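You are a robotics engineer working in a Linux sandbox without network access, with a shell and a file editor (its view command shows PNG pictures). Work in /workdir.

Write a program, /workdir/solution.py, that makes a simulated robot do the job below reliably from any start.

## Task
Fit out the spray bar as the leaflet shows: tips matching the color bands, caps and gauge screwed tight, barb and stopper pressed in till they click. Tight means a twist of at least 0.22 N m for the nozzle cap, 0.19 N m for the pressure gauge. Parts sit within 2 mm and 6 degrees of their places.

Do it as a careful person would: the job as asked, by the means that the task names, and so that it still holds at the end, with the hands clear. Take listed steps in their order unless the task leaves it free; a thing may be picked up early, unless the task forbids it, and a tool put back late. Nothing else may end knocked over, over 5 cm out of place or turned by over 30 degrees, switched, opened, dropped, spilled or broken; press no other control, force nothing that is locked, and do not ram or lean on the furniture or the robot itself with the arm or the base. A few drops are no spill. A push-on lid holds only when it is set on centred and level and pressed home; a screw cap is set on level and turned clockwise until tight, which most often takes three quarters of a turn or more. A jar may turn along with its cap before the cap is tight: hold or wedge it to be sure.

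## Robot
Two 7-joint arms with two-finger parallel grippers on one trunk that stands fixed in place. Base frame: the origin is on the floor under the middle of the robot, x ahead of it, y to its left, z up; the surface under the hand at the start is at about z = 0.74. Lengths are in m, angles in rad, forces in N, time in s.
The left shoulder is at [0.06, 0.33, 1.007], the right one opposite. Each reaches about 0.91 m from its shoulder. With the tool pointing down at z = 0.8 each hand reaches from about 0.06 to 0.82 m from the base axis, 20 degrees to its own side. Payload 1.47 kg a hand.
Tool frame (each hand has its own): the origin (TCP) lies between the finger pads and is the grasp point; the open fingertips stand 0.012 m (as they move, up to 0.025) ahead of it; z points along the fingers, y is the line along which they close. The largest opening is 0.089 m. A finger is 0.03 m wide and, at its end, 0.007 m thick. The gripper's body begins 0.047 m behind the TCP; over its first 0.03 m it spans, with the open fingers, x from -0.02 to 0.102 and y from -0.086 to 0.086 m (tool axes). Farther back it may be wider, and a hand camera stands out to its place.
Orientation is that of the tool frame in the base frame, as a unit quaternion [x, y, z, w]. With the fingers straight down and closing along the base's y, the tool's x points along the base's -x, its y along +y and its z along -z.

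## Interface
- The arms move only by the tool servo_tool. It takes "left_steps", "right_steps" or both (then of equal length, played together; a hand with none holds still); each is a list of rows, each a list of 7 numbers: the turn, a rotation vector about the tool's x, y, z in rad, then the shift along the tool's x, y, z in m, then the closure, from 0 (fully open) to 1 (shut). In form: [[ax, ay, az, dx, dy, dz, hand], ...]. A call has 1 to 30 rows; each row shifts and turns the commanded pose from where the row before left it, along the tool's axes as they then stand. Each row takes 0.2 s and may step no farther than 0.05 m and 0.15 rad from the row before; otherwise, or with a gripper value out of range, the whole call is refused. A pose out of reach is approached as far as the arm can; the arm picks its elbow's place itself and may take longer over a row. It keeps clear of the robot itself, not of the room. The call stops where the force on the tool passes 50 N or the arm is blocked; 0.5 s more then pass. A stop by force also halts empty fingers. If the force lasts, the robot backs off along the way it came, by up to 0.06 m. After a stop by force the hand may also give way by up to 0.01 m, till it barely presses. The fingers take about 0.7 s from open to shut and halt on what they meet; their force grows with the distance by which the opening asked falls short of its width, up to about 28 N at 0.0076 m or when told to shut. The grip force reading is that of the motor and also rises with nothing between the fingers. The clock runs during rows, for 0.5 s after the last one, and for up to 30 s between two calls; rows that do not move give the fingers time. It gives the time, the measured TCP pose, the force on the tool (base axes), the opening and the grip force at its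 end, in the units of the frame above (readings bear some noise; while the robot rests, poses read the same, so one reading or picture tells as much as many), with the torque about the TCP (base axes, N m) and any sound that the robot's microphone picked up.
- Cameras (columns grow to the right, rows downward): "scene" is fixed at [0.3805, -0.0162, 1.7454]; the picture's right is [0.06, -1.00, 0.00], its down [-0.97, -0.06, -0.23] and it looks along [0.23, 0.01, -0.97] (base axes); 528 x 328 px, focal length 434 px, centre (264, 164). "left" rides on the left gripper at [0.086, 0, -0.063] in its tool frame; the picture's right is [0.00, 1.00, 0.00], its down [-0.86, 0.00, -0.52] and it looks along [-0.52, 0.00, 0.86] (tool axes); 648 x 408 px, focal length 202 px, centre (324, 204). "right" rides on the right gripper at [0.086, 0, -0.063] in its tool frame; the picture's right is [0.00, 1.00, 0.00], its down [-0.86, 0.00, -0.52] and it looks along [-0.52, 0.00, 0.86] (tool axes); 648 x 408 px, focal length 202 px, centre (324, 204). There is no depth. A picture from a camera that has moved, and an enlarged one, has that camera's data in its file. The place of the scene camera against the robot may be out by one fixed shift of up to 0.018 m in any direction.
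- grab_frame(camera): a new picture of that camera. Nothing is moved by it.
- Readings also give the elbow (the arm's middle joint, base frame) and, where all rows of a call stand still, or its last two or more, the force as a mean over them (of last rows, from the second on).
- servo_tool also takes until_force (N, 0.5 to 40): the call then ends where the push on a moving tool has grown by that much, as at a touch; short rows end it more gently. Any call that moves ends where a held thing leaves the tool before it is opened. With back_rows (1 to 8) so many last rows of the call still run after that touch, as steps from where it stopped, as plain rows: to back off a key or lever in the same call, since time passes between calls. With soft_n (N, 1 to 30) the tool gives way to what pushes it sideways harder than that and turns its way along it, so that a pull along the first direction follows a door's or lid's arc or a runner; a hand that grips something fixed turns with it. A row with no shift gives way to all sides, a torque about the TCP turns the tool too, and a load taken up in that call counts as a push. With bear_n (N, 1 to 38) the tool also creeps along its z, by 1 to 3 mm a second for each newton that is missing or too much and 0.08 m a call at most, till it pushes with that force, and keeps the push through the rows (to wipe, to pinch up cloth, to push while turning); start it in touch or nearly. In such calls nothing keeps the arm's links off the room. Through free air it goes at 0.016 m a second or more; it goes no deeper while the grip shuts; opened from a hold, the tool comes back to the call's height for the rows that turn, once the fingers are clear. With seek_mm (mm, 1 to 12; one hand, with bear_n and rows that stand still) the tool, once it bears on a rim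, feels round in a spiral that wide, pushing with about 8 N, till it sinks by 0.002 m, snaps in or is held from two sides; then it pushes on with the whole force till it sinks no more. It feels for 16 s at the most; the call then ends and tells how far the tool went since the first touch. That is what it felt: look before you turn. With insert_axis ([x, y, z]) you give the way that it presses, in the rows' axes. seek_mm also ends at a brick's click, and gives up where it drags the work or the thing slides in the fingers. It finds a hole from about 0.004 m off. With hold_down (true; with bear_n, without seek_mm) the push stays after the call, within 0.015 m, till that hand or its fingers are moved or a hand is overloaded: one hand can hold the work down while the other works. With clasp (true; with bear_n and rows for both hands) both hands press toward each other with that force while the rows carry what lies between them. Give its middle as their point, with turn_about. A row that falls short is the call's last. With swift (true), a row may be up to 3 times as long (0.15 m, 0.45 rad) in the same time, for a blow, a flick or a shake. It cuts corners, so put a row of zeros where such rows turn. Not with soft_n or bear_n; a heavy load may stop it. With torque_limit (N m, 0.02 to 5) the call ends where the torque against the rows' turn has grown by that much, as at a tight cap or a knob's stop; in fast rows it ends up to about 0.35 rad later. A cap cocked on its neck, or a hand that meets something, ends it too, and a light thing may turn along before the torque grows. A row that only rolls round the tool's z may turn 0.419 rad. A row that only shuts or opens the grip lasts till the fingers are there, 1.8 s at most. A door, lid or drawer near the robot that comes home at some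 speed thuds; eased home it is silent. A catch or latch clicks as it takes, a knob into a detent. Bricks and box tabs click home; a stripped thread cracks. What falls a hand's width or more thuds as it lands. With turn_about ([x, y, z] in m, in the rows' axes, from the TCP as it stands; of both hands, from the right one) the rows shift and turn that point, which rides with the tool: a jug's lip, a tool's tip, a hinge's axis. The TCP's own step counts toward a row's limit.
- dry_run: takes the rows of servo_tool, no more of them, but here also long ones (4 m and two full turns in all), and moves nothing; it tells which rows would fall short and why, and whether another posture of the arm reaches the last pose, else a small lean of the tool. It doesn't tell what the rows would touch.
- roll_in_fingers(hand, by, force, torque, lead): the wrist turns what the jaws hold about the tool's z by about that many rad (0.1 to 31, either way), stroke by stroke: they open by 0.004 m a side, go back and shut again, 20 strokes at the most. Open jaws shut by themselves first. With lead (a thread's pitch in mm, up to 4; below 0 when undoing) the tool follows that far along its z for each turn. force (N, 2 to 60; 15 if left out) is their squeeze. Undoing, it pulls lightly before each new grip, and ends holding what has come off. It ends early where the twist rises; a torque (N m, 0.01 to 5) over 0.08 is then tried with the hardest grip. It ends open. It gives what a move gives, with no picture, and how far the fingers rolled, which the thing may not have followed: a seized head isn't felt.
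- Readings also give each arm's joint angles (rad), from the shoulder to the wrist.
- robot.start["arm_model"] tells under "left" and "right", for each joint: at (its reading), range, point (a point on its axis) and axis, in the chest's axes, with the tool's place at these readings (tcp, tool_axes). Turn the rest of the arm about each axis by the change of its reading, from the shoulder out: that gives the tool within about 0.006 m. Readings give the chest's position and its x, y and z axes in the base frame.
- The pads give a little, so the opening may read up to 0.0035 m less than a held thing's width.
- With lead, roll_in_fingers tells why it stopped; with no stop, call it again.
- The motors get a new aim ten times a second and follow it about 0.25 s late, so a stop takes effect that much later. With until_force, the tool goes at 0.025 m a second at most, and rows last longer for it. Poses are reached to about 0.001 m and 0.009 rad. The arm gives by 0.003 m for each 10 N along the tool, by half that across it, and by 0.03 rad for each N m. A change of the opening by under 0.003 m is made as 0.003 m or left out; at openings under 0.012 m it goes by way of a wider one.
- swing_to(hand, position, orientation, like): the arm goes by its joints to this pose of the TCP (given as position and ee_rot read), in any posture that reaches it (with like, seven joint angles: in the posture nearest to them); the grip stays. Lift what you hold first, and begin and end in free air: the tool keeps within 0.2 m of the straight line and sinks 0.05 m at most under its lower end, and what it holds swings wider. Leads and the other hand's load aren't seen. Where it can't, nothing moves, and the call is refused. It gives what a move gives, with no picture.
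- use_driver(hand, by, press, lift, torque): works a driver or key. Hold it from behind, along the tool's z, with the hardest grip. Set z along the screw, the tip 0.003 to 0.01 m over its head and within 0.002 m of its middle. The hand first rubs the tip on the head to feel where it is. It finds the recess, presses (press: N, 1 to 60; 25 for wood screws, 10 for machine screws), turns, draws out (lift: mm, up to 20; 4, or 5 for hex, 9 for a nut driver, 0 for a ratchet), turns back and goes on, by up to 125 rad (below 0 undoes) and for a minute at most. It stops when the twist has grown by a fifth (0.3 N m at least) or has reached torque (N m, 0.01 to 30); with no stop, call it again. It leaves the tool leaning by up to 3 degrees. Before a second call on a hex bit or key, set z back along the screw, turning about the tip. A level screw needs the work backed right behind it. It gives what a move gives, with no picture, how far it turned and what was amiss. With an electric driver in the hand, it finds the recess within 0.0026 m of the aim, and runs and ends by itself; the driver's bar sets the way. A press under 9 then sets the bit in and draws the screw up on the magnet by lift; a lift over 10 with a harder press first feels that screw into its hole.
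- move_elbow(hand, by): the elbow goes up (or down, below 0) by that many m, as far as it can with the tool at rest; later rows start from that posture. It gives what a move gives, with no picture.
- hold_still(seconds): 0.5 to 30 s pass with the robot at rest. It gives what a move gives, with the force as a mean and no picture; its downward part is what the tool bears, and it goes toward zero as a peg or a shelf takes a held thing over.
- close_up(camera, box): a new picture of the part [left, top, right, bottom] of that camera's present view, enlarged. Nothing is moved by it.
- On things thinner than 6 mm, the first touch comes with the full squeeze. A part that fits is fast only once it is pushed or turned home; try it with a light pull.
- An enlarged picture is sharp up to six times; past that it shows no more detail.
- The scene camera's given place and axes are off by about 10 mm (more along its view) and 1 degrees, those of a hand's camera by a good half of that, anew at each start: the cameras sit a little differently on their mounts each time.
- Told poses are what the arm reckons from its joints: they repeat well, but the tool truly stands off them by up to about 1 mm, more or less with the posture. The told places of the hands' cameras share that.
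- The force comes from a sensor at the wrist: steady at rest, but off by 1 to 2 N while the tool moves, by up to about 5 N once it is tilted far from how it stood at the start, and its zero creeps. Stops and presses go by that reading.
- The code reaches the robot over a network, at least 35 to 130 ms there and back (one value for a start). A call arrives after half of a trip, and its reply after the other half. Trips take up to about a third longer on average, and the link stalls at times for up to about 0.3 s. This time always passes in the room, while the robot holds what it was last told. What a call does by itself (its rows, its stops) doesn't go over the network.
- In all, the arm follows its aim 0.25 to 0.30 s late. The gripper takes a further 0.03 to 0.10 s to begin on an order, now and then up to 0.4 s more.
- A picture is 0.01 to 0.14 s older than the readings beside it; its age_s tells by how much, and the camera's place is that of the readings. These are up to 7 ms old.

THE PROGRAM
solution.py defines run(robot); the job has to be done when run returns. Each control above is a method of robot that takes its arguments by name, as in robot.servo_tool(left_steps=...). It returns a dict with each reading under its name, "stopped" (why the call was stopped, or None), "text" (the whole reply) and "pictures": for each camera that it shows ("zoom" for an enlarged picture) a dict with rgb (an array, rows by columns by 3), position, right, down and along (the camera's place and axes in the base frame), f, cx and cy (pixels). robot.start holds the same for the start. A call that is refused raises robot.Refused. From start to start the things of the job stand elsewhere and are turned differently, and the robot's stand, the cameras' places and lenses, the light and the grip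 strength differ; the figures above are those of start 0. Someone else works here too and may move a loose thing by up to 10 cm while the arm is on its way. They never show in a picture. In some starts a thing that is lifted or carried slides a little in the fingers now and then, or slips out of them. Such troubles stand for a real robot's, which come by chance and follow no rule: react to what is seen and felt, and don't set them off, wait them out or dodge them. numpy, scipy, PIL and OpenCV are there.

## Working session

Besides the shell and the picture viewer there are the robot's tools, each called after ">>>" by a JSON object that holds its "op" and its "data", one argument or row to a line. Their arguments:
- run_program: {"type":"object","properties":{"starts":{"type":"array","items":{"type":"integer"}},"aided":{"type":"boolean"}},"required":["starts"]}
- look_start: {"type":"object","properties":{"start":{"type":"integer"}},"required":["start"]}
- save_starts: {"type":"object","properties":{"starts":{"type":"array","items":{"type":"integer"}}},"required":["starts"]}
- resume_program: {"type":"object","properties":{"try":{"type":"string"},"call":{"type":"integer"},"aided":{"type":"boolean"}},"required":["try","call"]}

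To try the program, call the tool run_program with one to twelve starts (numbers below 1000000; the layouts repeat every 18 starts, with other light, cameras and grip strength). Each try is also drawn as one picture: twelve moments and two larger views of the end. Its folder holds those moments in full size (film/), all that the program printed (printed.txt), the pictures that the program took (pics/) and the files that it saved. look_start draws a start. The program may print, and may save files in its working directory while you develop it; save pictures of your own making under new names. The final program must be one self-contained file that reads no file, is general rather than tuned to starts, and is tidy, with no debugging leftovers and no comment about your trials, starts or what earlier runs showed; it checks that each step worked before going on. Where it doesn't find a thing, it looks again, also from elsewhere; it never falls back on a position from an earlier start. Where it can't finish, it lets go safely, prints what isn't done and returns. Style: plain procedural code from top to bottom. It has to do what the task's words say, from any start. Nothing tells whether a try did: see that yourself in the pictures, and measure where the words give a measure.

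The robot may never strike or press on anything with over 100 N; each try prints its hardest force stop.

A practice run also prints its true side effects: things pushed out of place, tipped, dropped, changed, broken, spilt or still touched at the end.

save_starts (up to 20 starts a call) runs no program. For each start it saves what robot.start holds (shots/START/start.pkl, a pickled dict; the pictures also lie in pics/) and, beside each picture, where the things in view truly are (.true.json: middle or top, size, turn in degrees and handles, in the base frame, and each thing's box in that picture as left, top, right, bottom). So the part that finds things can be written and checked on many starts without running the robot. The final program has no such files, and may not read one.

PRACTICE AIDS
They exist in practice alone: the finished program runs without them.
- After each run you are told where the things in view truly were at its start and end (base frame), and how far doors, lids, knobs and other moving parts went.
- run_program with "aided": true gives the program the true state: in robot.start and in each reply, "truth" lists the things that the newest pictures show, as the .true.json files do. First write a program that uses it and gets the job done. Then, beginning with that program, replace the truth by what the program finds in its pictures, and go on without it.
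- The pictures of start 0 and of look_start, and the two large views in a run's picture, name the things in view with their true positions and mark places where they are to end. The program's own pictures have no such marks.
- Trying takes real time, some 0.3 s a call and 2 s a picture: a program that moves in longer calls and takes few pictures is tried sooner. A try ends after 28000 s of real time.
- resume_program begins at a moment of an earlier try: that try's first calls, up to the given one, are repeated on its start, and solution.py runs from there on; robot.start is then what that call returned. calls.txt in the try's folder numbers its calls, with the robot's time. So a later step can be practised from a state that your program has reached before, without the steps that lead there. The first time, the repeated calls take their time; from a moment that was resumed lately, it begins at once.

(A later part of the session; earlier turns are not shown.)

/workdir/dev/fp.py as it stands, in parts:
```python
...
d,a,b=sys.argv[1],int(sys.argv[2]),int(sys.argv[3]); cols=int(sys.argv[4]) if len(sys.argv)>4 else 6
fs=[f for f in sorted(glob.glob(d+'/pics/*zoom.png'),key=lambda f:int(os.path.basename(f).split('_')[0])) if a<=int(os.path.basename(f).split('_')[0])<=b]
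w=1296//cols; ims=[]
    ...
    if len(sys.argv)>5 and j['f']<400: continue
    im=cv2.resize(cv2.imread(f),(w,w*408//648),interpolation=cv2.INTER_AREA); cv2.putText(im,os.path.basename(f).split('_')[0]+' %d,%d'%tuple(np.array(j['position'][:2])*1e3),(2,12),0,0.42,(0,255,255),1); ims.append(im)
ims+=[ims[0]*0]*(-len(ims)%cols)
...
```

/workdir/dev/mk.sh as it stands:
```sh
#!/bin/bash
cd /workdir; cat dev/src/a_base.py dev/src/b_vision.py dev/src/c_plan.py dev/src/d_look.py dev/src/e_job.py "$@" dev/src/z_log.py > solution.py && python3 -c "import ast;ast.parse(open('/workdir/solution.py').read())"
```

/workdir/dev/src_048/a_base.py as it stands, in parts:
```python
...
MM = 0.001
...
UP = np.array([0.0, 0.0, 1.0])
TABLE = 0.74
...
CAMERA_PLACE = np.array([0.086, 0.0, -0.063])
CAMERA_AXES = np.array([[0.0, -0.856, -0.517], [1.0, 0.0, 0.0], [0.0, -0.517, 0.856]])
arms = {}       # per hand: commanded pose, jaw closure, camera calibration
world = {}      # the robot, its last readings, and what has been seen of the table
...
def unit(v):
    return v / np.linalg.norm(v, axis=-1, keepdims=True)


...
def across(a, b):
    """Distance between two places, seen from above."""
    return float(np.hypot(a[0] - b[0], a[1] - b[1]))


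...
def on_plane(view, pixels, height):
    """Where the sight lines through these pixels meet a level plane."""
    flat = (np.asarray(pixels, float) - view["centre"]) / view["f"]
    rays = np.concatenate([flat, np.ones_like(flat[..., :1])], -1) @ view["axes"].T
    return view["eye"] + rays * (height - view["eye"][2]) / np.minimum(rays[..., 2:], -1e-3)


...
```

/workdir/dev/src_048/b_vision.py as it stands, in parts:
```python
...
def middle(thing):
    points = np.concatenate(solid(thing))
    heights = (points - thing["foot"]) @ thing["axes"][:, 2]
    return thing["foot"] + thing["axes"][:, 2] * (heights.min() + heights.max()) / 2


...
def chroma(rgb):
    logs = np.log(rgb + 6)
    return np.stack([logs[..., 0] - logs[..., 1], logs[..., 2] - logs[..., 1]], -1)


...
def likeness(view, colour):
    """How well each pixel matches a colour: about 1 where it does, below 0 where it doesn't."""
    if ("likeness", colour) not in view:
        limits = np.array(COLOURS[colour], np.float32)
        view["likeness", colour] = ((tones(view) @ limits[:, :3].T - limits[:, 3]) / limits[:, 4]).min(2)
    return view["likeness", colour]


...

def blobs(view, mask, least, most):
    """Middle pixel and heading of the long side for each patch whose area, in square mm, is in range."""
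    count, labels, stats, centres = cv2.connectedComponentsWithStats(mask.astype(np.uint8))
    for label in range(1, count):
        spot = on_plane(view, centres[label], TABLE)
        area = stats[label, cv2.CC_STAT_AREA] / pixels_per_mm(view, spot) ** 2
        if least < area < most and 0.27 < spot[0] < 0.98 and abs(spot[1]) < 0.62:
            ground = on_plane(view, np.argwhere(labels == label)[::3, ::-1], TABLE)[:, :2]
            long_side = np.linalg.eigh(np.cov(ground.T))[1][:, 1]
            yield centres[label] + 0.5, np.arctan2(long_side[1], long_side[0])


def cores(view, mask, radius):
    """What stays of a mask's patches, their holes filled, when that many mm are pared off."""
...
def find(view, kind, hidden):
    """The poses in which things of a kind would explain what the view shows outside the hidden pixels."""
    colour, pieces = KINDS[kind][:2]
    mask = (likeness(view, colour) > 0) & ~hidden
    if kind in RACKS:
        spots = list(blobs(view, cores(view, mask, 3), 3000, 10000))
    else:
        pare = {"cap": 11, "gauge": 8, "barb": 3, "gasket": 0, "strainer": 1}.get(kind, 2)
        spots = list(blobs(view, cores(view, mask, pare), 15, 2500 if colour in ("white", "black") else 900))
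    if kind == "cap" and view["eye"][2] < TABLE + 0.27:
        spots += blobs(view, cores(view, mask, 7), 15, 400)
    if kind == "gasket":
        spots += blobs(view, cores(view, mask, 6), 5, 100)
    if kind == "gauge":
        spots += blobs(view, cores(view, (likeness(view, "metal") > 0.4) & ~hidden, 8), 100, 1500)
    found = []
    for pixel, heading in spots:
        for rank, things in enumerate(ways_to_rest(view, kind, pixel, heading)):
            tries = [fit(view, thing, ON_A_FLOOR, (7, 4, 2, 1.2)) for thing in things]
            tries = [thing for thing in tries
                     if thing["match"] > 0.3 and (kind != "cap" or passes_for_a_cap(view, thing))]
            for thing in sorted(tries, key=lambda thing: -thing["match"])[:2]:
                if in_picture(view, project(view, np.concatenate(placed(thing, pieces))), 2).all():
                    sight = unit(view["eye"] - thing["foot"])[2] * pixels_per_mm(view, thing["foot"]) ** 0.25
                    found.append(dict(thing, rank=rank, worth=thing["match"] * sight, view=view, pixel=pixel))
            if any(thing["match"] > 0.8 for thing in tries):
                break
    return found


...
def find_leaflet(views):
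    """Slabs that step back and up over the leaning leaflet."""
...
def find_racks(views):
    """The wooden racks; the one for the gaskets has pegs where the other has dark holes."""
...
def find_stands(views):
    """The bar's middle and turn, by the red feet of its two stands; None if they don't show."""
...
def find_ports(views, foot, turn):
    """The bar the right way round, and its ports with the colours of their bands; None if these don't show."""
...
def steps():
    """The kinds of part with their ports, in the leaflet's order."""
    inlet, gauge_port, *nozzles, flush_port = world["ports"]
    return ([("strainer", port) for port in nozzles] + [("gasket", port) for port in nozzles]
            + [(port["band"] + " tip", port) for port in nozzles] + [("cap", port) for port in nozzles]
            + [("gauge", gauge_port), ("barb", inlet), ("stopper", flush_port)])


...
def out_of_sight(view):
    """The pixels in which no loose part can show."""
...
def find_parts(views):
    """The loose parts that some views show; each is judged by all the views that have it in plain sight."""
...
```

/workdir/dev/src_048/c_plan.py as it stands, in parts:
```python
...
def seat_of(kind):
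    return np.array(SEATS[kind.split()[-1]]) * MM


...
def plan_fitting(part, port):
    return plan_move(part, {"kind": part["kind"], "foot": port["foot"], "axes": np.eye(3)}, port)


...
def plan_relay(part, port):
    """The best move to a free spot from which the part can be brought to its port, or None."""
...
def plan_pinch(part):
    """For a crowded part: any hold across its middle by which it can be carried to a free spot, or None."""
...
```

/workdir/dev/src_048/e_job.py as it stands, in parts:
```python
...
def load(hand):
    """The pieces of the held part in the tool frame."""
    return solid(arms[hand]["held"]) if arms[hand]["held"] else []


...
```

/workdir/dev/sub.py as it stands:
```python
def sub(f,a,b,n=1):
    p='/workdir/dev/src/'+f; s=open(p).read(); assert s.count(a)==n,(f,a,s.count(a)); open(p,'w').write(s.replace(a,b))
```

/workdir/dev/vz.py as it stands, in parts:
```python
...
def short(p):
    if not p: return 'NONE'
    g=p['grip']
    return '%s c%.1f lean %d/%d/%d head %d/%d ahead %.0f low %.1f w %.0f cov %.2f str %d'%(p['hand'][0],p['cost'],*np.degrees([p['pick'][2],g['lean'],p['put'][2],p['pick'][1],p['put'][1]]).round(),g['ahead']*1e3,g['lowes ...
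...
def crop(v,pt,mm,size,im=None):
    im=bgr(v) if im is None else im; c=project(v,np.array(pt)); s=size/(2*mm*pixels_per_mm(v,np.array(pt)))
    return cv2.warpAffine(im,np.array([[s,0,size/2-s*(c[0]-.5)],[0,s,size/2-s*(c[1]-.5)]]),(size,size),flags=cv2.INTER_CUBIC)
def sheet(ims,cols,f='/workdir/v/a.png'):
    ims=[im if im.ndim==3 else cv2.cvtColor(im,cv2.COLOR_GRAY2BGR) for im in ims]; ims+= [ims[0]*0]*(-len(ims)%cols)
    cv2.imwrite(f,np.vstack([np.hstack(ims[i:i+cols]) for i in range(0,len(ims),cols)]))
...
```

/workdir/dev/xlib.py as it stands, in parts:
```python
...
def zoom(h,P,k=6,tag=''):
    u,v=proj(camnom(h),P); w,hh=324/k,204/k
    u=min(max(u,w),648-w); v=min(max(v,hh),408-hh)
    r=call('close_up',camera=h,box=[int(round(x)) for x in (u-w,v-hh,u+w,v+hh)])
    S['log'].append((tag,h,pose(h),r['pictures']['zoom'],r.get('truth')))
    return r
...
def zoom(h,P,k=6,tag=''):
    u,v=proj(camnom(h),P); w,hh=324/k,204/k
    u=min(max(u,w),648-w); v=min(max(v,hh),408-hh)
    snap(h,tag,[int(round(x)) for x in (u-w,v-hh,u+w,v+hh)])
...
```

```bash
cd /workdir && cat dev/fp.py && tail -5 runs/049_start141/calls.txt && python3 - <<'EOF'
import cv2,glob,json,numpy as np,os
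d='runs/049_start141'
fs=sorted(glob.glob(d+'/pics/*zoom.png'),key=lambda f:int(os.path.basename(f).split('_')[0]))
g=np.array([0.625,-0.244,0.75]); ims=[]
for f in fs[-60:]:
    j=json.load(open(f[:-3]+'json')); im=cv2.imread(f); h,w=im.shape[:2]
    dd=g-j['position']; z=dd@j['along']; u=j['cx']+j['f']*(dd@j['right'])/z; v=j['cy']+j['f']*(dd@j['down'])/z
    if z>0 and 10<u<w-10 and 10<v<h-10:
        s=200/(0.16*j['f']/z); c=cv2.warpAffine(im,np.array([[s,0,100-s*u],[0,s,100-s*v]]),(200,200),flags=cv2.INTER_CUBIC)
        cv2.putText(c,'%s f%d'%(os.path.basename(f).split('_')[0],j['f']),(4,16),0,0.5,(0,255,255),1); ims.append(c)
ims=ims[-24:]; ims+=[ims[0]*0]*(-len(ims)%6)
cv2.imwrite('v/a.png',np.vstack([np.hstack(ims[i:i+6]) for i in range(0,len(ims),6)]))
EOF
```

```text
import cv2,glob,json,numpy as np,os,sys
d,a,b=sys.argv[1],int(sys.argv[2]),int(sys.argv[3]); cols=int(sys.argv[4]) if len(sys.argv)>4 else 6
fs=[f for f in sorted(glob.glob(d+'/pics/*zoom.png'),key=lambda f:int(os.path.basename(f).split('_')[0])) if a<=int(os.path.basename(f).split('_')[0])<=b]
w=1296//cols; ims=[]
for f in fs:
    j=json.load(open(f[:-3]+'json'))
    if len(sys.argv)>5 and j['f']<400: continue
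    im=cv2.resize(cv2.imread(f),(w,w*408//648),interpolation=cv2.INTER_AREA); cv2.putText(im,os.path.basename(f).split('_')[0]+' %d,%d'%tuple(np.array(j['position'][:2])*1e3),(2,12),0,0.42,(0,255,255),1); ims.append(im)
ims+=[ims[0]*0]*(-len(ims)%cols)
cv2.imwrite('/workdir/v/a.png',np.vstack([np.hstack(ims[i:i+cols]) for i in range(0,len(ims),cols)]))
794 1144.7 s servo_tool
795 1146.7 s swing_to
796 1148.7 s servo_tool
797 1148.8 s dry_run
798 1149.9 s servo_tool
```

View /workdir/v/a.png

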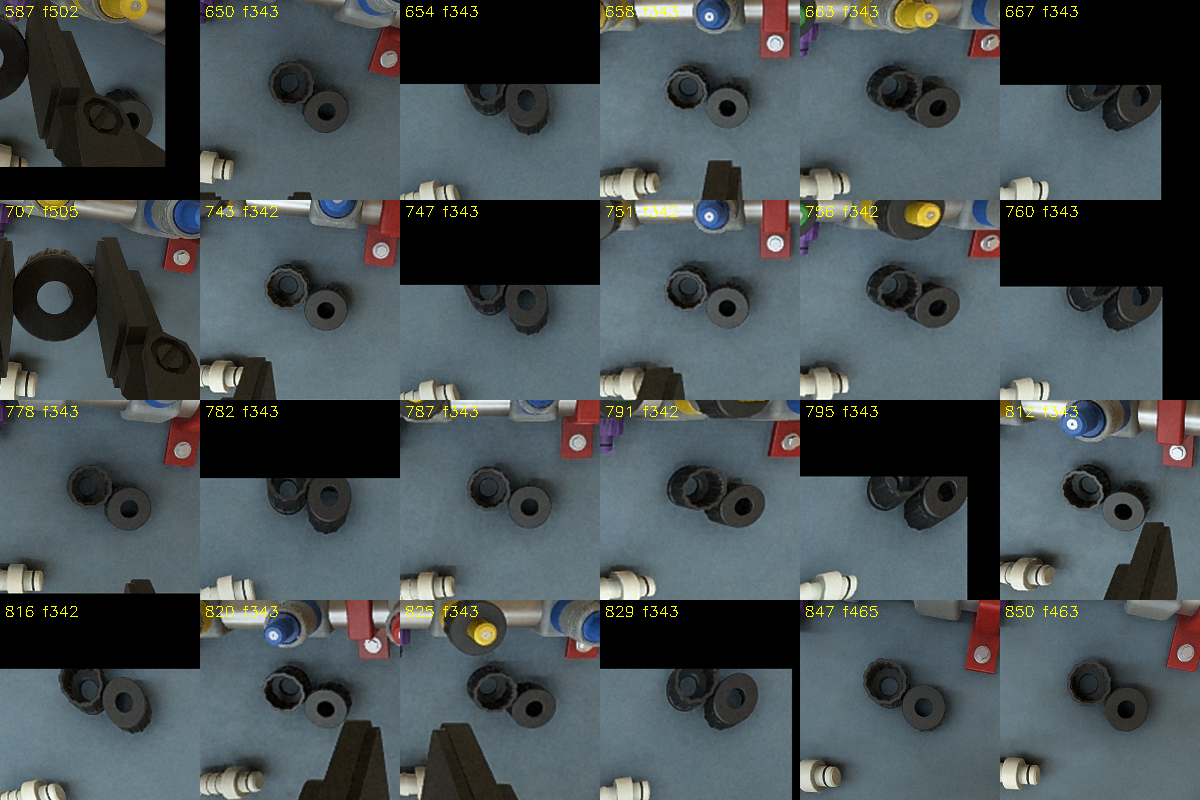

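```bash
cd /workdir && cat runs/049_start141/pics/850_zoom.json; echo; cat dev/xr.py; cat dev/mkstate.py; cat > dev/fv.py <<'EOF'
# views from a final-build run (uncalibrated camera data)
exec(open('/workdir/dev/vz.py').read())
import glob,json,os
def fviews(d):
    out={}
    for f in sorted(glob.glob(d+'/pics/*zoom.png'),key=lambda f:int(os.path.basename(f).split('_')[0])):
        j=json.load(open(f[:-3]+'json')); ax=np.column_stack([j['right'],j['down'],j['along']]); eye=np.array(j['position'])
        tax=ax@unit(CAMERA_AXES.T); place=eye-tax@CAMERA_PLACE
        out[int(os.path.basename(f).split('_')[0])]=dict(file=f,f=j['f'],centre=np.array([j['cx'],j['cy']]),eye=eye,axes=ax,tool=(place,tax),opening=0.04,hand=j.get('camera') or j.get('of'))
    return out
def fview(V,n,hand=None):
    v=dict(V[n]); v['rgb']=cv2.imread(v['file'])[...,::-1].astype(np.float32); v['hand']=hand or v['hand']; return v
def fsetup(d):
    V=fviews(d); ns=[n for n in V if V[n]['f']<400][:11]
    sv=[n for n in V if 330<V[n]['f']<360][:7]
    vs=[fview(V,n,'left' if i<2 else 'right') for i,n in enumerate(sv)]
    for h,own in (('left',vs[:2]),('right',vs[2:6])):
        arms[h]={'table':np.median(np.concatenate([chroma(v['rgb']).reshape(-1,2) for v in own]),0),'failed':[],'aim':(None,0.0,0.0)}
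    world['racks']=[]; world['at work']='right'
    world['leaflet']=find_leaflet(vs[:6]); world['racks']=find_racks(vs[:6]); world['bar'],world['ports']=find_ports(vs,*find_stands(vs[:6]))
    return V
EOF
cat > /tmp/t9.py <<'EOF'
exec(open('/workdir/dev/fv.py').read())
V=fsetup('/workdir/runs/049_start141'); print(world['bar']['foot'])
for kind,port in steps()[:14]: port['holds'].append({'kind':kind,'foot':port['foot']-UP*seat_of(kind)[0],'axes':np.eye(3)})
ims=[]; g=np.array([0.625,-0.244,0.75])
for n in (650,658,663,743,751,756,778,787,791,812,820,825,847,850):
    v=fview(V,n,'right')
    f=find(v,'cap',out_of_sight(v))
    print(n,[(np.round(middle(t)[:2]*1e3).tolist(),round(t['axes'][2,2]),round(t['match'],2)) for t in f if across(middle(t),g)<0.06])
    m=(likeness(v,'black')>0)&~out_of_sight(v)
    ims.append(crop(v,g,60,180,np.dstack([m*120,cores(v,m,7)*120,cores(v,m,11)*255]).astype(np.uint8)))
sheet(ims,7)
world['parts']=find_parts([fview(V,n,'right') for n in (847,850)])
print([(p['kind'],np.round(middle(p)[:2]*1e3).tolist(),round(p['axes'][2,2]),round(p['agreed'],2)) for p in world['parts']])
port=steps()[14][1]
for p in world['parts']:
    if p['kind']=='cap': print(short(plan_fitting(p,port)),'|',short(plan_relay(p,port)),'|',(plan_pinch(p) or {}).get('cost'))
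EOF
python3 /tmp/t9.py
```

```text
{"position": [0.6297, -0.2273, 0.9927], "right": [0.1756, -0.9845, 0.0035], "down": [-0.9429, -0.1672, 0.2882], "along": [-0.2831, -0.0538, -0.9575], "f": 463.1, "cx": 312.5, "cy": 353.0, "age_s": 0.032}

def begin(robot):
    restore(robot)
# usage: mkstate.py RUN [own call number]  -> dev/state.py, prints the call to resume from
import sys; sys.path.insert(0,'/workdir/dev')
from lg import *; import base64,zlib
L=load(sys.argv[1] if '/' in sys.argv[1] else int(sys.argv[1])); total=len(open(L['dir']+'/calls.txt').read().strip().split('\n')); off=total-sum('REFUSED' not in r['text'][:8] for c,a,r in L['log'])
if len(sys.argv)<3:
    print('offset',off,[(k,pickle.loads(v)[2].get('tag','')) for k,v in L['chk'].items()]); sys.exit()
k=int(sys.argv[2]); open('/workdir/dev/state.py','w').write('\n_STATE=%r\n'%base64.b64encode(zlib.compress(L['chk'][k])))
print('resume',os.path.basename(L['dir']),'call',off+k-sum('REFUSED' in r['text'][:8] for c,a,r in L['log'][:k]))
[ 0.702 -0.192  0.74 ]
650 []
658 [([632.0, -258.0], 0, 0.36), ([632.0, -258.0], 0, 0.36)]
663 [([627.0, -255.0], 0, 0.51), ([627.0, -255.0], 0, 0.51)]
743 [([628.0, -256.0], 0, 0.36), ([628.0, -256.0], 0, 0.34)]
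751 []
756 [([628.0, -255.0], -1, 0.32), ([628.0, -254.0], 0, 0.5), ([628.0, -254.0], 0, 0.5)]
778 []
787 []
791 [([626.0, -256.0], 0, 0.42), ([626.0, -256.0], 0, 0.42)]
812 [([634.0, -233.0], -1, 0.73), ([637.0, -237.0], 0, 0.42), ([637.0, -237.0], 0, 0.41)]
820 [([634.0, -234.0], -1, 0.72), ([639.0, -236.0], 0, 0.5), ([639.0, -236.0], 0, 0.5)]
825 [([629.0, -257.0], -1, 0.34), ([629.0, -256.0], 0, 0.39), ([629.0, -256.0], 0, 0.39), ([584.0, -213.0], 1, 0.38), ([591.0, -208.0], 0, 0.55), ([591.0, -208.0], 0, 0.54)]
847 []
850 []
[('stopper', [678.0, -152.0], 0, 0.74), ('barb', [552.0, -175.0], 0, 0.65)]
```

View /workdir/v/a.png

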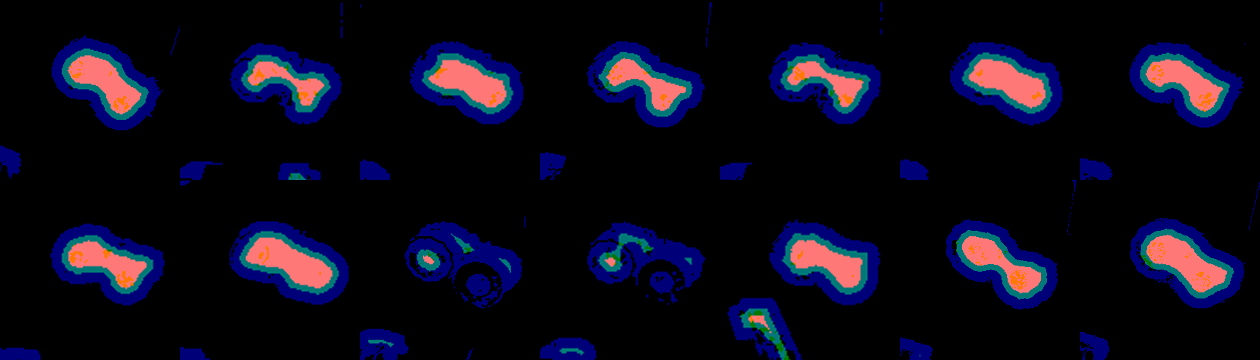

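```bash
cd /workdir && cat > /tmp/e4.py <<'EOF'
exec(open('/workdir/dev/sub.py').read())
sub('b_vision.py','''def blobs(view, mask, least, most):
    """Middle pixel and heading of the long side for each patch whose area, in square mm, is in range."""
''','''def blobs(view, mask, least, most, longest=np.inf):
    """Middle pixel and heading of the long side for each patch whose area, in square mm, is in range.

    A patch of more than the longest length, in mm, may be two things that touch, so its halves count as well.
    """
''')
sub('b_vision.py','''            ground = on_plane(view, np.argwhere(labels == label)[::3, ::-1], TABLE)[:, :2]
            long_side = np.linalg.eigh(np.cov(ground.T))[1][:, 1]
            yield centres[label] + 0.5, np.arctan2(long_side[1], long_side[0])
''','''            pixels = np.argwhere(labels == label)[::3, ::-1]
            ground = on_plane(view, pixels, TABLE)[:, :2]
            long_side = np.linalg.eigh(np.cov(ground.T))[1][:, 1]
            along = (ground - ground.mean(0)) @ long_side / MM
            halves = [pixels[side * along > 0].mean(0) for side in (-1, 1) if np.ptp(along) > longest]
            for centre in [centres[label]] + halves:
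                yield centre + 0.5, np.arctan2(long_side[1], long_side[0])
''')
sub('b_vision.py','''        pare = {"cap": 11, "gauge": 8, "barb": 3, "gasket": 0, "strainer": 1}.get(kind, 2)
        spots = list(blobs(view, cores(view, mask, pare), 15, 2500 if colour in ("white", "black") else 900))
''','''        pare = {"cap": 11, "gauge": 8, "barb": 3, "gasket": 0, "strainer": 1}.get(kind, 2)
        most = 2500 if colour in ("white", "black") else 900
        longest = {"black": 36, "yellow": 31, "orange": 31}.get(colour, np.inf)
        spots = list(blobs(view, cores(view, mask, pare), 15, most, longest))
''')
EOF
python3 /tmp/e4.py && python3 /tmp/t9.py
```

```text
[ 0.702 -0.192  0.74 ]
650 [([621.0, -266.0], 1, 0.63), ([629.0, -263.0], -1, 0.37), ([625.0, -261.0], 0, 0.4), ([625.0, -269.0], 0, 0.4), ([640.0, -235.0], -1, 0.34), ([637.0, -234.0], 0, 0.48), ([637.0, -234.0], 0, 0.48)]
658 [([632.0, -258.0], 0, 0.36), ([632.0, -258.0], 0, 0.36), ([620.0, -267.0], 1, 0.68), ([627.0, -270.0], -1, 0.43), ([627.0, -268.0], 0, 0.46), ([627.0, -268.0], 0, 0.46), ([641.0, -239.0], -1, 0.51), ([634.0, -238.0], 0, 0.58), ([634.0, -238.0], 0, 0.58)]
663 [([627.0, -255.0], 0, 0.51), ([627.0, -255.0], 0, 0.51), ([620.0, -271.0], 1, 0.68), ([627.0, -267.0], -1, 0.43), ([623.0, -266.0], 0, 0.67), ([623.0, -266.0], 0, 0.67), ([635.0, -245.0], -1, 0.44), ([638.0, -232.0], 0, 0.52), ([638.0, -232.0], 0, 0.52)]
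743 [([628.0, -256.0], 0, 0.36), ([628.0, -256.0], 0, 0.34), ([629.0, -271.0], -1, 0.36), ([628.0, -266.0], 0, 0.44), ([628.0, -266.0], 0, 0.43), ([642.0, -239.0], -1, 0.39), ([635.0, -237.0], 0, 0.4), ([635.0, -237.0], 0, 0.4)]
751 [([620.0, -267.0], 1, 0.71), ([627.0, -269.0], -1, 0.46), ([628.0, -265.0], 0, 0.42), ([628.0, -265.0], 0, 0.42), ([641.0, -239.0], -1, 0.46), ([640.0, -241.0], 0, 0.64), ([640.0, -241.0], 0, 0.64)]
756 [([628.0, -255.0], -1, 0.32), ([628.0, -254.0], 0, 0.5), ([628.0, -254.0], 0, 0.5), ([620.0, -271.0], 1, 0.69), ([627.0, -267.0], -1, 0.43), ([623.0, -265.0], 0, 0.67), ([623.0, -265.0], 0, 0.67), ([635.0, -245.0], -1, 0.37), ([639.0, -232.0], 0, 0.54), ([639.0, -232.0], 0, 0.54)]
778 [([620.0, -267.0], 1, 0.64), ([627.0, -263.0], -1, 0.46), ([624.0, -261.0], 0, 0.43), ([624.0, -261.0], 0, 0.43), ([636.0, -238.0], -1, 0.42), ([635.0, -235.0], 0, 0.47), ([635.0, -235.0], 0, 0.47)]
787 [([629.0, -266.0], 0, 0.42), ([629.0, -266.0], 0, 0.42), ([639.0, -237.0], -1, 0.33), ([634.0, -239.0], 0, 0.46), ([634.0, -239.0], 0, 0.46)]
791 [([626.0, -256.0], 0, 0.42), ([626.0, -256.0], 0, 0.42), ([621.0, -273.0], 1, 0.73), ([626.0, -269.0], -1, 0.42), ([622.0, -265.0], 0, 0.72), ([622.0, -265.0], 0, 0.72), ([634.0, -239.0], -1, 0.66), ([636.0, -231.0], 0, 0.53), ([636.0, -231.0], 0, 0.53)]
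812 [([634.0, -233.0], -1, 0.73), ([637.0, -237.0], 0, 0.42), ([637.0, -237.0], 0, 0.41)]
820 [([634.0, -234.0], -1, 0.72), ([639.0, -236.0], 0, 0.5), ([639.0, -236.0], 0, 0.5)]
825 [([629.0, -257.0], -1, 0.34), ([629.0, -256.0], 0, 0.39), ([629.0, -256.0], 0, 0.39), ([620.0, -270.0], 1, 0.71), ([627.0, -266.0], -1, 0.44), ([623.0, -267.0], 0, 0.69), ([623.0, -267.0], 0, 0.69), ([634.0, -236.0], -1, 0.66), ([640.0, -233.0], 0, 0.57), ([640.0, -233.0], 0, 0.57), ([584.0, -213.0], 1, 0.38), ([591.0, -208.0], 0, 0.55), ([591.0, -208.0], 0, 0.54)]
847 [([622.0, -265.0], 1, 0.54), ([626.0, -263.0], 0, 0.46), ([626.0, -263.0], 0, 0.46), ([635.0, -232.0], -1, 0.69), ([635.0, -235.0], 0, 0.52), ([635.0, -235.0], 0, 0.51)]
850 [([623.0, -265.0], 1, 0.41), ([629.0, -267.0], -1, 0.38), ([637.0, -239.0], -1, 0.39), ([637.0, -236.0], 0, 0.41), ([636.0, -236.0], 0, 0.4)]
[('stopper', [678.0, -152.0], 0, 0.74), ('barb', [552.0, -175.0], 0, 0.65), ('cap', [635.0, -232.0], -1, 0.53), ('cap', [622.0, -265.0], 1, 0.53)]
NONE | r c14.3 lean 65/-115/-25 head 50/325 ahead 14 low -20.5 w 33 cov 0.22 str 120 | 4.398917712524323
r c3.2 lean 10/10/10 head 70/10 ahead -4 low 1.5 w 33 cov 0.67 str 120 | r c3.8 lean 0/0/0 head 70/30 ahead -4 low 0.5 w 33 cov 0.92 str 120 | 1.3794254166754754
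```

```bash
cd /workdir && python3 - <<'EOF'
import cv2,glob,json,numpy as np,os
d='runs/049_start152'
fs=sorted(glob.glob(d+'/pics/*zoom.png'),key=lambda f:int(os.path.basename(f).split('_')[0]))
out=[]
for f in fs:
    j=json.load(open(f[:-3]+'json')); out.append('%s:%s'%(os.path.basename(f).split('_')[0],{3:'s',4:'c'}.get(int(j['f']//100),'h')))
print(' '.join(out[:130]))
EOF
python3 dev/fp.py runs/049_start152 200 800 8 x
```

```text
010:h 012:h 013:h 018:s 023:s 032:h 034:h 035:h 040:s 045:s 050:s 055:s 058:s 089:c 092:c 098:h 110:h 111:h 122:h 127:c 130:c 136:h 148:h 149:h 162:h 165:c 168:c 174:h 185:h 186:h 197:h 200:c 204:c 210:h 227:h 230:s 235:s 239:s 243:s 248:s 255:s 260:s 267:c 270:c 280:h 303:c 306:c 311:h 324:h 325:h 338:h 344:c 347:c 353:h 363:h 364:h 376:h 393:h 404:h 405:h 415:h 430:c 433:c 438:h 450:h 451:h 461:h 481:h 496:h 497:h 510:h 525:c 528:c 533:h 544:h 545:h 561:h 568:h 579:h 580:h 593:h 597:c 600:c 606:h 616:h 617:h 635:h 641:h 653:h 654:h 666:h 669:c 672:c 677:h 689:h 690:h 749:h 760:h 761:h 796:c 799:c 804:h 815:h 816:h 871:h 883:h 884:h 923:c 926:c 933:c 936:c 940:s 944:s 948:s 952:s 956:s 964:s 968:s 972:c 975:c 984:h 1006:c 1009:c 1014:h 1024:h 1025:h 1512:c 1515:c 1520:h 1541:c
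```

View /workdir/v/a.png

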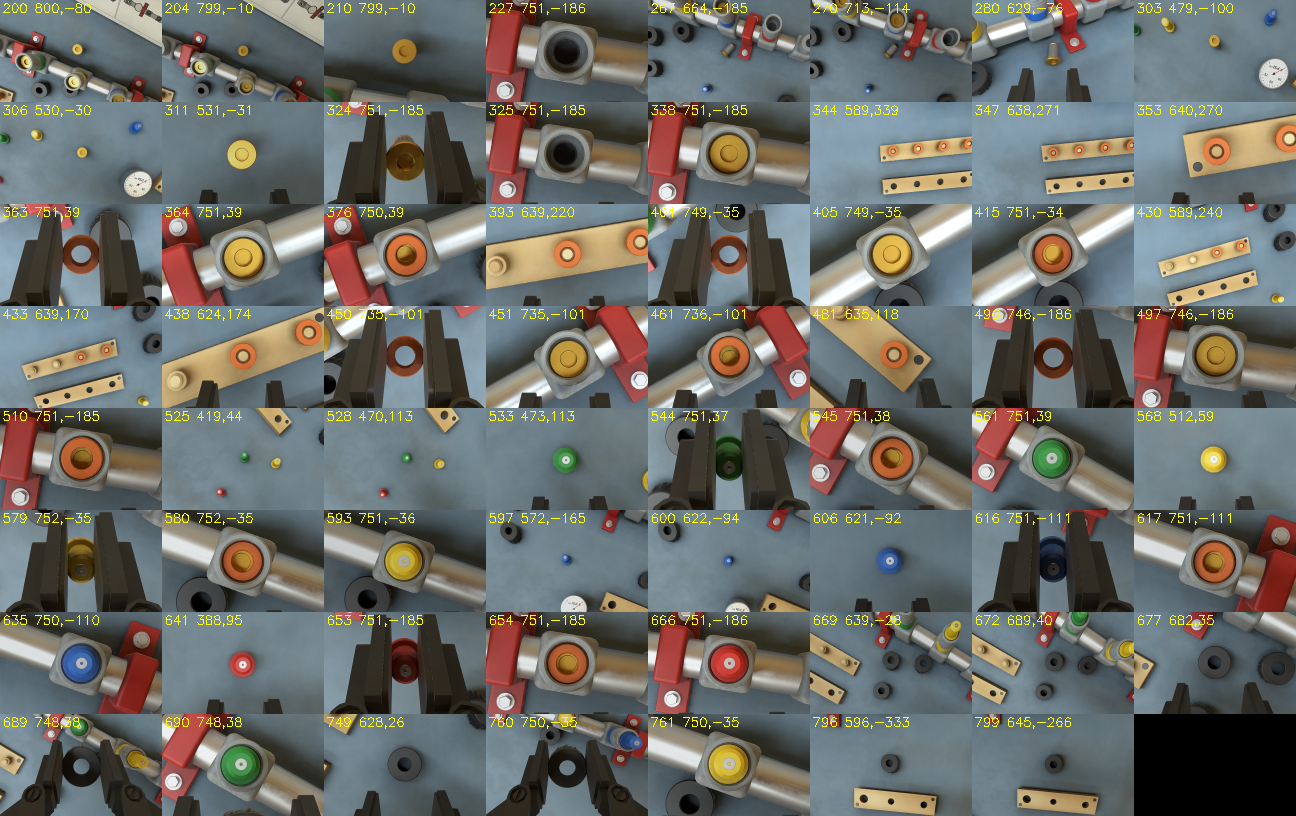

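```bash
cd /workdir && python3 - <<'EOF'
import numpy as np
def show(d,a,b):
    L=[l.split() for l in open(d+'/calls.txt')]
    t=[float(l[1]) for l in L]
    print(d,' '.join(('%.1f'%(t[i]-t[i-1]) if L[i][3]=='servo_tool' else '[%d %s]'%(i+1,L[i][3])) for i in range(a,min(b,len(L)))))
show('runs/049_start152',935,1440)
show('runs/049_start147',895,1044)
EOF
python3 dev/fp.py runs/049_start147 940 1200 6
```

```text
runs/049_start152 1.7 3.0 [938 swing_to] 2.1 2.1 [941 swing_to] 1.7 [943 close_up] [944 dry_run] 1.7 [946 close_up] [947 dry_run] 4.2 [949 dry_run] 0.9 [951 close_up] 2.8 3.3 0.9 1.6 1.9 [957 dry_run] 5.9 [959 dry_run] 0.9 [961 close_up] [962 close_up] 2.2 0.9 0.9 1.2 3.2 2.2 0.9 1.9 4.2 0.9 1.8 2.0 2.1 3.3 1.3 1.0 1.1 1.1 1.2 1.1 1.1 1.1 1.1 1.1 1.1 1.1 1.0 1.2 1.0 1.1 1.1 1.1 1.1 1.2 1.0 1.2 1.0 1.1 1.1 1.1 1.1 1.1 1.1 1.1 1.1 1.1 1.1 1.0 1.1 1.1 1.3 1.1 1.1 1.1 1.1 1.1 1.1 1.1 1.1 1.1 1.1 1.1 1.1 1.1 1.1 1.1 1.1 1.1 1.1 1.1 1.0 1.1 1.1 1.1 1.1 1.1 1.0 1.1 1.1 1.1 1.1 1.1 1.1 1.1 1.1 1.1 1.1 1.1 1.0 1.1 1.1 1.1 1.1 1.1 1.1 1.1 1.1 1.1 1.1 1.0 1.2 1.0 1.1 1.1 1.1 1.1 1.1 1.1 1.1 1.1 1.1 1.1 1.1 1.1 1.1 1.2 1.1 1.1 1.0 1.1 1.2 1.0 1.2 1.0 1.1 1.1 1.1 1.1 1.1 1.1 1.1 1.1 1.0 1.1 1.1 1.1 1.0 1.1 1.1 1.1 1.1 1.1 1.1 1.1 1.1 1.1 1.0 1.1 1.2 1.0 1.1 1.1 1.1 1.1 1.1 1.0 1.1 1.1 1.2 1.1 1.1 1.1 1.1 1.1 1.1 1.1 1.1 1.1 1.1 1.1 1.0 1.1 1.2 1.0 1.1 1.1 1.1 1.1 1.1 1.1 1.1 1.1 1.1 1.1 1.2 1.1 1.0 1.1 1.1 1.1 1.1 1.1 1.1 1.0 1.1 1.1 1.1 1.1 1.1 1.0 1.1 1.1 1.1 1.1 1.1 1.1 1.1 1.0 1.1 1.1 1.1 1.1 1.1 1.1 1.0 1.1 1.1 1.1 1.1 1.1 1.1 1.1 1.1 1.1 1.1 1.1 1.1 1.0 1.1 1.1 1.1 1.1 1.1 1.1 1.1 1.1 1.0 1.1 1.1 1.1 1.0 1.2 1.0 1.1 1.1 1.1 1.1 1.1 1.1 1.1 1.1 1.1 1.0 1.1 1.1 1.1 1.1 1.1 1.1 1.1 1.1 1.0 1.1 1.1 1.1 1.1 1.1 1.0 1.1 1.1 1.1 1.1 1.1 1.1 1.1 1.1 1.1 1.1 1.1 1.0 1.1 1.1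 1.1 1.1 1.1 1.0 1.1 1.1 1.1 1.1 1.1 1.1 1.1 1.0 1.1 1.1 1.1 1.1 1.1 1.0 1.1 1.1 1.1 1.1 1.0 1.1 1.1 1.1 1.1 1.1 1.1 1.0 1.2 1.0 1.1 1.1 1.1 1.1 1.1 1.1 1.1 1.0 1.1 1.1 1.1 1.1 1.1 1.0 1.1 1.1 1.1 1.1 1.1 1.1 1.2 1.1 1.0 1.1 1.1 1.1 1.1 1.1 1.0 1.1 1.1 1.1 1.1 1.1 1.1 1.1 1.2 1.1 1.1 1.1 1.2 1.1 1.1 1.1 1.1 1.1 1.0 1.1 1.1 1.1 1.1 1.1 1.3 1.0 1.1 1.1 1.1 1.1 1.1 1.2 1.1 1.1 1.1 1.2 1.0 1.1 1.1 1.1 1.1 1.1 1.1 1.1 1.0 1.1 1.1 1.1 1.2 1.1 1.1 1.1 1.1 1.0 1.2 1.1 1.1 1.2 1.1 1.0 1.8 0.9 1.0 1.9 1.1 1.7 4.0 0.9 1.6 2.1 2.3 2.0 1.5 4.9 1.7 1.6 2.1 2.1 2.0 1.5 4.8 1.7 1.6 2.1 2.2 2.1 1.5 4.1 0.9 1.8 2.3 2.3 1.9 1.5 4.7 1.7 1.8 2.1 2.1 1.9 1.5 4.7 1.7 1.6 2.5 2.1 1.9 1.5 4.7 0.9 1.7 2.0 2.3 1.9 1.9 4.7 1.7 1.7 2.0 2.4 2.1 1.9 4.8 1.7 1.6 2.1 2.1 1.1 1.1 1.5 1.7 2.5 [1437 swing_to] 2.1 2.1 [1440 swing_to]
runs/049_start147 1.6 [897 close_up] 2.4 [899 swing_to] 1.6 [901 close_up] 1.8 [903 swing_to] 2.2 [905 close_up] 2.2 [907 swing_to] 1.0 [909 close_up] [910 dry_run] 3.4 [912 close_up] [913 dry_run] 2.4 [915 close_up] 17.6 [917 swing_to] 2.8 2.8 [920 swing_to] 1.6 [922 dry_run] 4.6 [924 close_up] 1.9 0.8 3.2 1.6 0.8 1.0 1.8 [932 dry_run] 4.8 [934 dry_run] 1.0 3.3 1.0 1.6 2.7 [940 swing_to] 2.1 2.7 [943 swing_to] 2.0 [945 close_up] [946 dry_run] 1.8 [948 close_up] [949 dry_run] 4.1 [951 dry_run] 0.8 [953 close_up] 3.8 3.4 0.8 1.0 1.9 [959 dry_run] 5.8 [961 dry_run] 0.8 [963 close_up] [964 close_up] 2.0 0.8 1.1 0.8 0.8 1.3 2.0 1.8 17.2 1.8 10.6 1.8 1.0 1.7 1.6 [980 swing_to] 2.4 [982 dry_run] 1.4 [984 close_up] [985 dry_run] 1.6 [987 dry_run] 0.8 1.2 0.8 3.1 3.0 2.2 1.3 3.1 [996 swing_to] 1.9 [998 close_up] [999 dry_run] 2.5 [1001 close_up] [1002 dry_run] 3.0 [1004 dry_run] 0.8 [1006 close_up] 2.7 4.0 0.8 1.0 1.9 [1012 dry_run] 5.0 [1014 dry_run] 0.8 [1016 close_up] [1017 close_up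] 1.9 0.8 0.8 3.7 1.0 1.6 2.3 [1025 swing_to] 1.9 [1027 dry_run] 2.6 [1029 close_up] [1030 dry_run] 1.7 [1032 dry_run] 0.8 1.1 0.8 2.5 1.6 2.2 1.2 2.4 [1041 swing_to] 2.0 [1043 dry_run] 1.0
```

View /workdir/v/a.png

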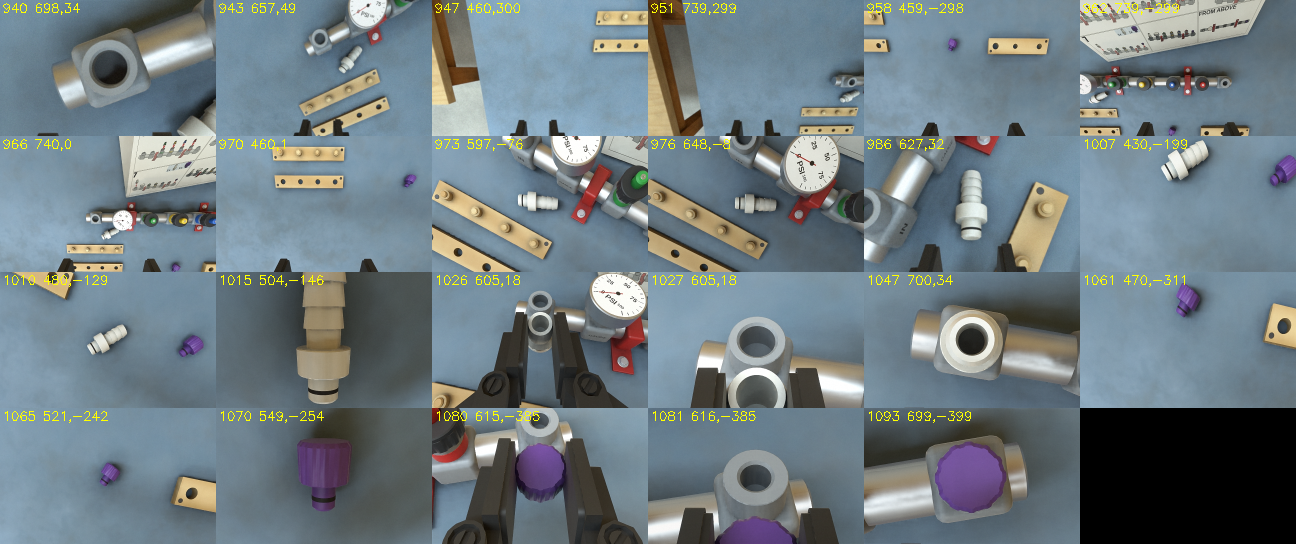

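```bash
cd /workdir && sed -n 972,982p runs/049_start152/calls.txt && cat > solution.py <<'EOF'
import numpy as np
from scipy.spatial.transform import Rotation
def show(r):
    R=Rotation.from_quat(r['left_ee_rot']).as_matrix()
    print('head %.1f'%np.degrees(np.arctan2(R[0,1],-R[1,1])),'lean %.1f'%np.degrees(np.arctan2(R[2,0],-R[2,2])),r['left_position'],r['left_wrist_force'],r['left_wrist_torque'],r['left_joint angles'],r['left_elbow'],r['left_gripper_width'],r.get('stopped'))
def run(robot):
    r=robot.start; show(r); print(r['text'][:300]); print(r['right_position'],r['right_gripper_width'],r['right_joint angles'])
    robot.grab_frame(camera='scene'); robot.grab_frame(camera='left')
EOF
```

```text
972 1541.7 s servo_tool
973 1543.5 s servo_tool
974 1545.5 s servo_tool
975 1547.6 s servo_tool
976 1550.9 s servo_tool
977 1552.2 s servo_tool
978 1553.2 s servo_tool
979 1554.3 s servo_tool
980 1555.4 s servo_tool
981 1556.6 s servo_tool
982 1557.7 s servo_tool
```

>>> {"op": "resume_program", "data": {
  "try": "049_start152",
  "call": 976
}}

```text
start 152: the program ran to its end; ended at 1551 s after 2 calls; force stops 0; side effects: bar gauge is still touched; picture: runs/050_start152/film.png
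truly, at the start (base frame, m): tip strainer middle [0.47, 0.239, 0.753], turned 96.0 degrees; tip gasket middle [0.64, 0.27, 0.757], turned -90.0 degrees; green spray tip middle [0.472, 0.113, 0.75], turned 144.0 degrees; tip strainer middle [0.665, -0.031, 0.753], turned -53.0 degrees; tip gasket middle [0.64, 0.22, 0.757], turned -90.0 degrees; yellow spray tip middle [0.512, 0.059, 0.75], turned -19.0 degrees; tip strainer middle [0.797, -0.01, 0.753], turned 180.0 degrees; tip gasket middle [0.64, 0.17, 0.757], turned -90.0 degrees; blue spray tip middle [0.621, -0.093, 0.75], turned 109.0 degrees; tip strainer middle [0.705, -0.128, 0.753], turned -31.0 degrees; tip gasket middle [0.64, 0.12, 0.757], turned -90.0 degrees; red spray tip middle [0.385, 0.096, 0.75], turned 26.0 degrees; nozzle cap middle [0.689, 0.04, 0.749], turned -127.0 degrees; nozzle cap middle [0.716, -0.019, 0.749], turned 95.0 degrees; nozzle cap middle [0.644, -0.265, 0.749], turned -51.0 degrees; nozzle cap middle [0.627, 0.028, 0.749], turned -59.0 degrees
truly, at the end (base frame, m): green spray tip middle [0.75, 0.04, 0.827], turned 122.0 degrees; yellow spray tip middle [0.75, -0.035, 0.827], turned -40.0 degrees; blue spray tip middle [0.75, -0.11, 0.827], turned 106.0 degrees; red spray tip middle [0.75, -0.185, 0.827], turned 35.0 degrees; nozzle cap middle [0.75, 0.04, 0.816], turned -128.0 degrees; nozzle cap middle [0.75, -0.185, 0.816], turned 104.0 degrees; nozzle cap middle [0.75, -0.11, 0.816], turned -42.0 degrees; nozzle cap middle [0.75, -0.035, 0.816], turned -64.0 degrees; hose barb middle [0.692, -0.447, 0.752], turned 71.0 degrees; flush stopper middle [0.475, -0.312, 0.752], turned 92.0 degrees; pressure gauge middle [0.75, 0.115, 0.816], turned 73.0 degrees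; spray bar leaflet middle [0.972, 0.011, 0.873], turned -93.0 degrees
head -60.2 lean 54.6 [0.744, 0.127, 0.836] [3.0, 0.1, 3.8] [0.07, 0.34, -0.34] [-0.789, 1.562, 1.358, 1.597, -1.108, 0.461, -0.562] [0.3028, 0.502, 0.9978] 0.05 None
clock: 1550.9
left_position: [0.744, 0.127, 0.836]
left_ee_rot: [0.768, -0.446, 0.397, 0.229]
left_wrist_force: [3.0, 0.1, 3.8]
left_wrist_torque: [0.07, 0.34, -0.34]
left_gripper_width: 0.05
left_grasp_force: 27.8
left_joint angles: [-0.789, 1.562, 1.358, 1.597, -1.108, 0.461, -0.562]
left_elbow: [
[0.4205, -0.4995, 1.0025] 0.0555 [0.279, -0.501, -0.63, 2.365, -0.342, 1.037, 0.187]
```

```bash
cd /workdir && cp dev/final_048.py solution.py && ls runs/050_start152/pics && python3 - <<'EOF'
import cv2,glob,numpy as np,pickle
fs=sorted(glob.glob('runs/050_start152/pics/*.png'))[-2:]
ims=[cv2.resize(cv2.imread(f),(648,408)) for f in fs]
cv2.imwrite('v/a.png',np.hstack(ims))
s=pickle.load(open('shots/0/start.pkl','rb')); print([j['range'] for j in s['arm_model']['left']['joints']] if 'joints' in s['arm_model']['left'] else s['arm_model']['left'].keys())
EOF
```

```text
1041_scene.json
1041_scene.png
1042_left.json
1042_left.png
dict_keys(['at', 'range', 'point', 'axis', 'slides', 'tcp', 'tool_axes'])
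```

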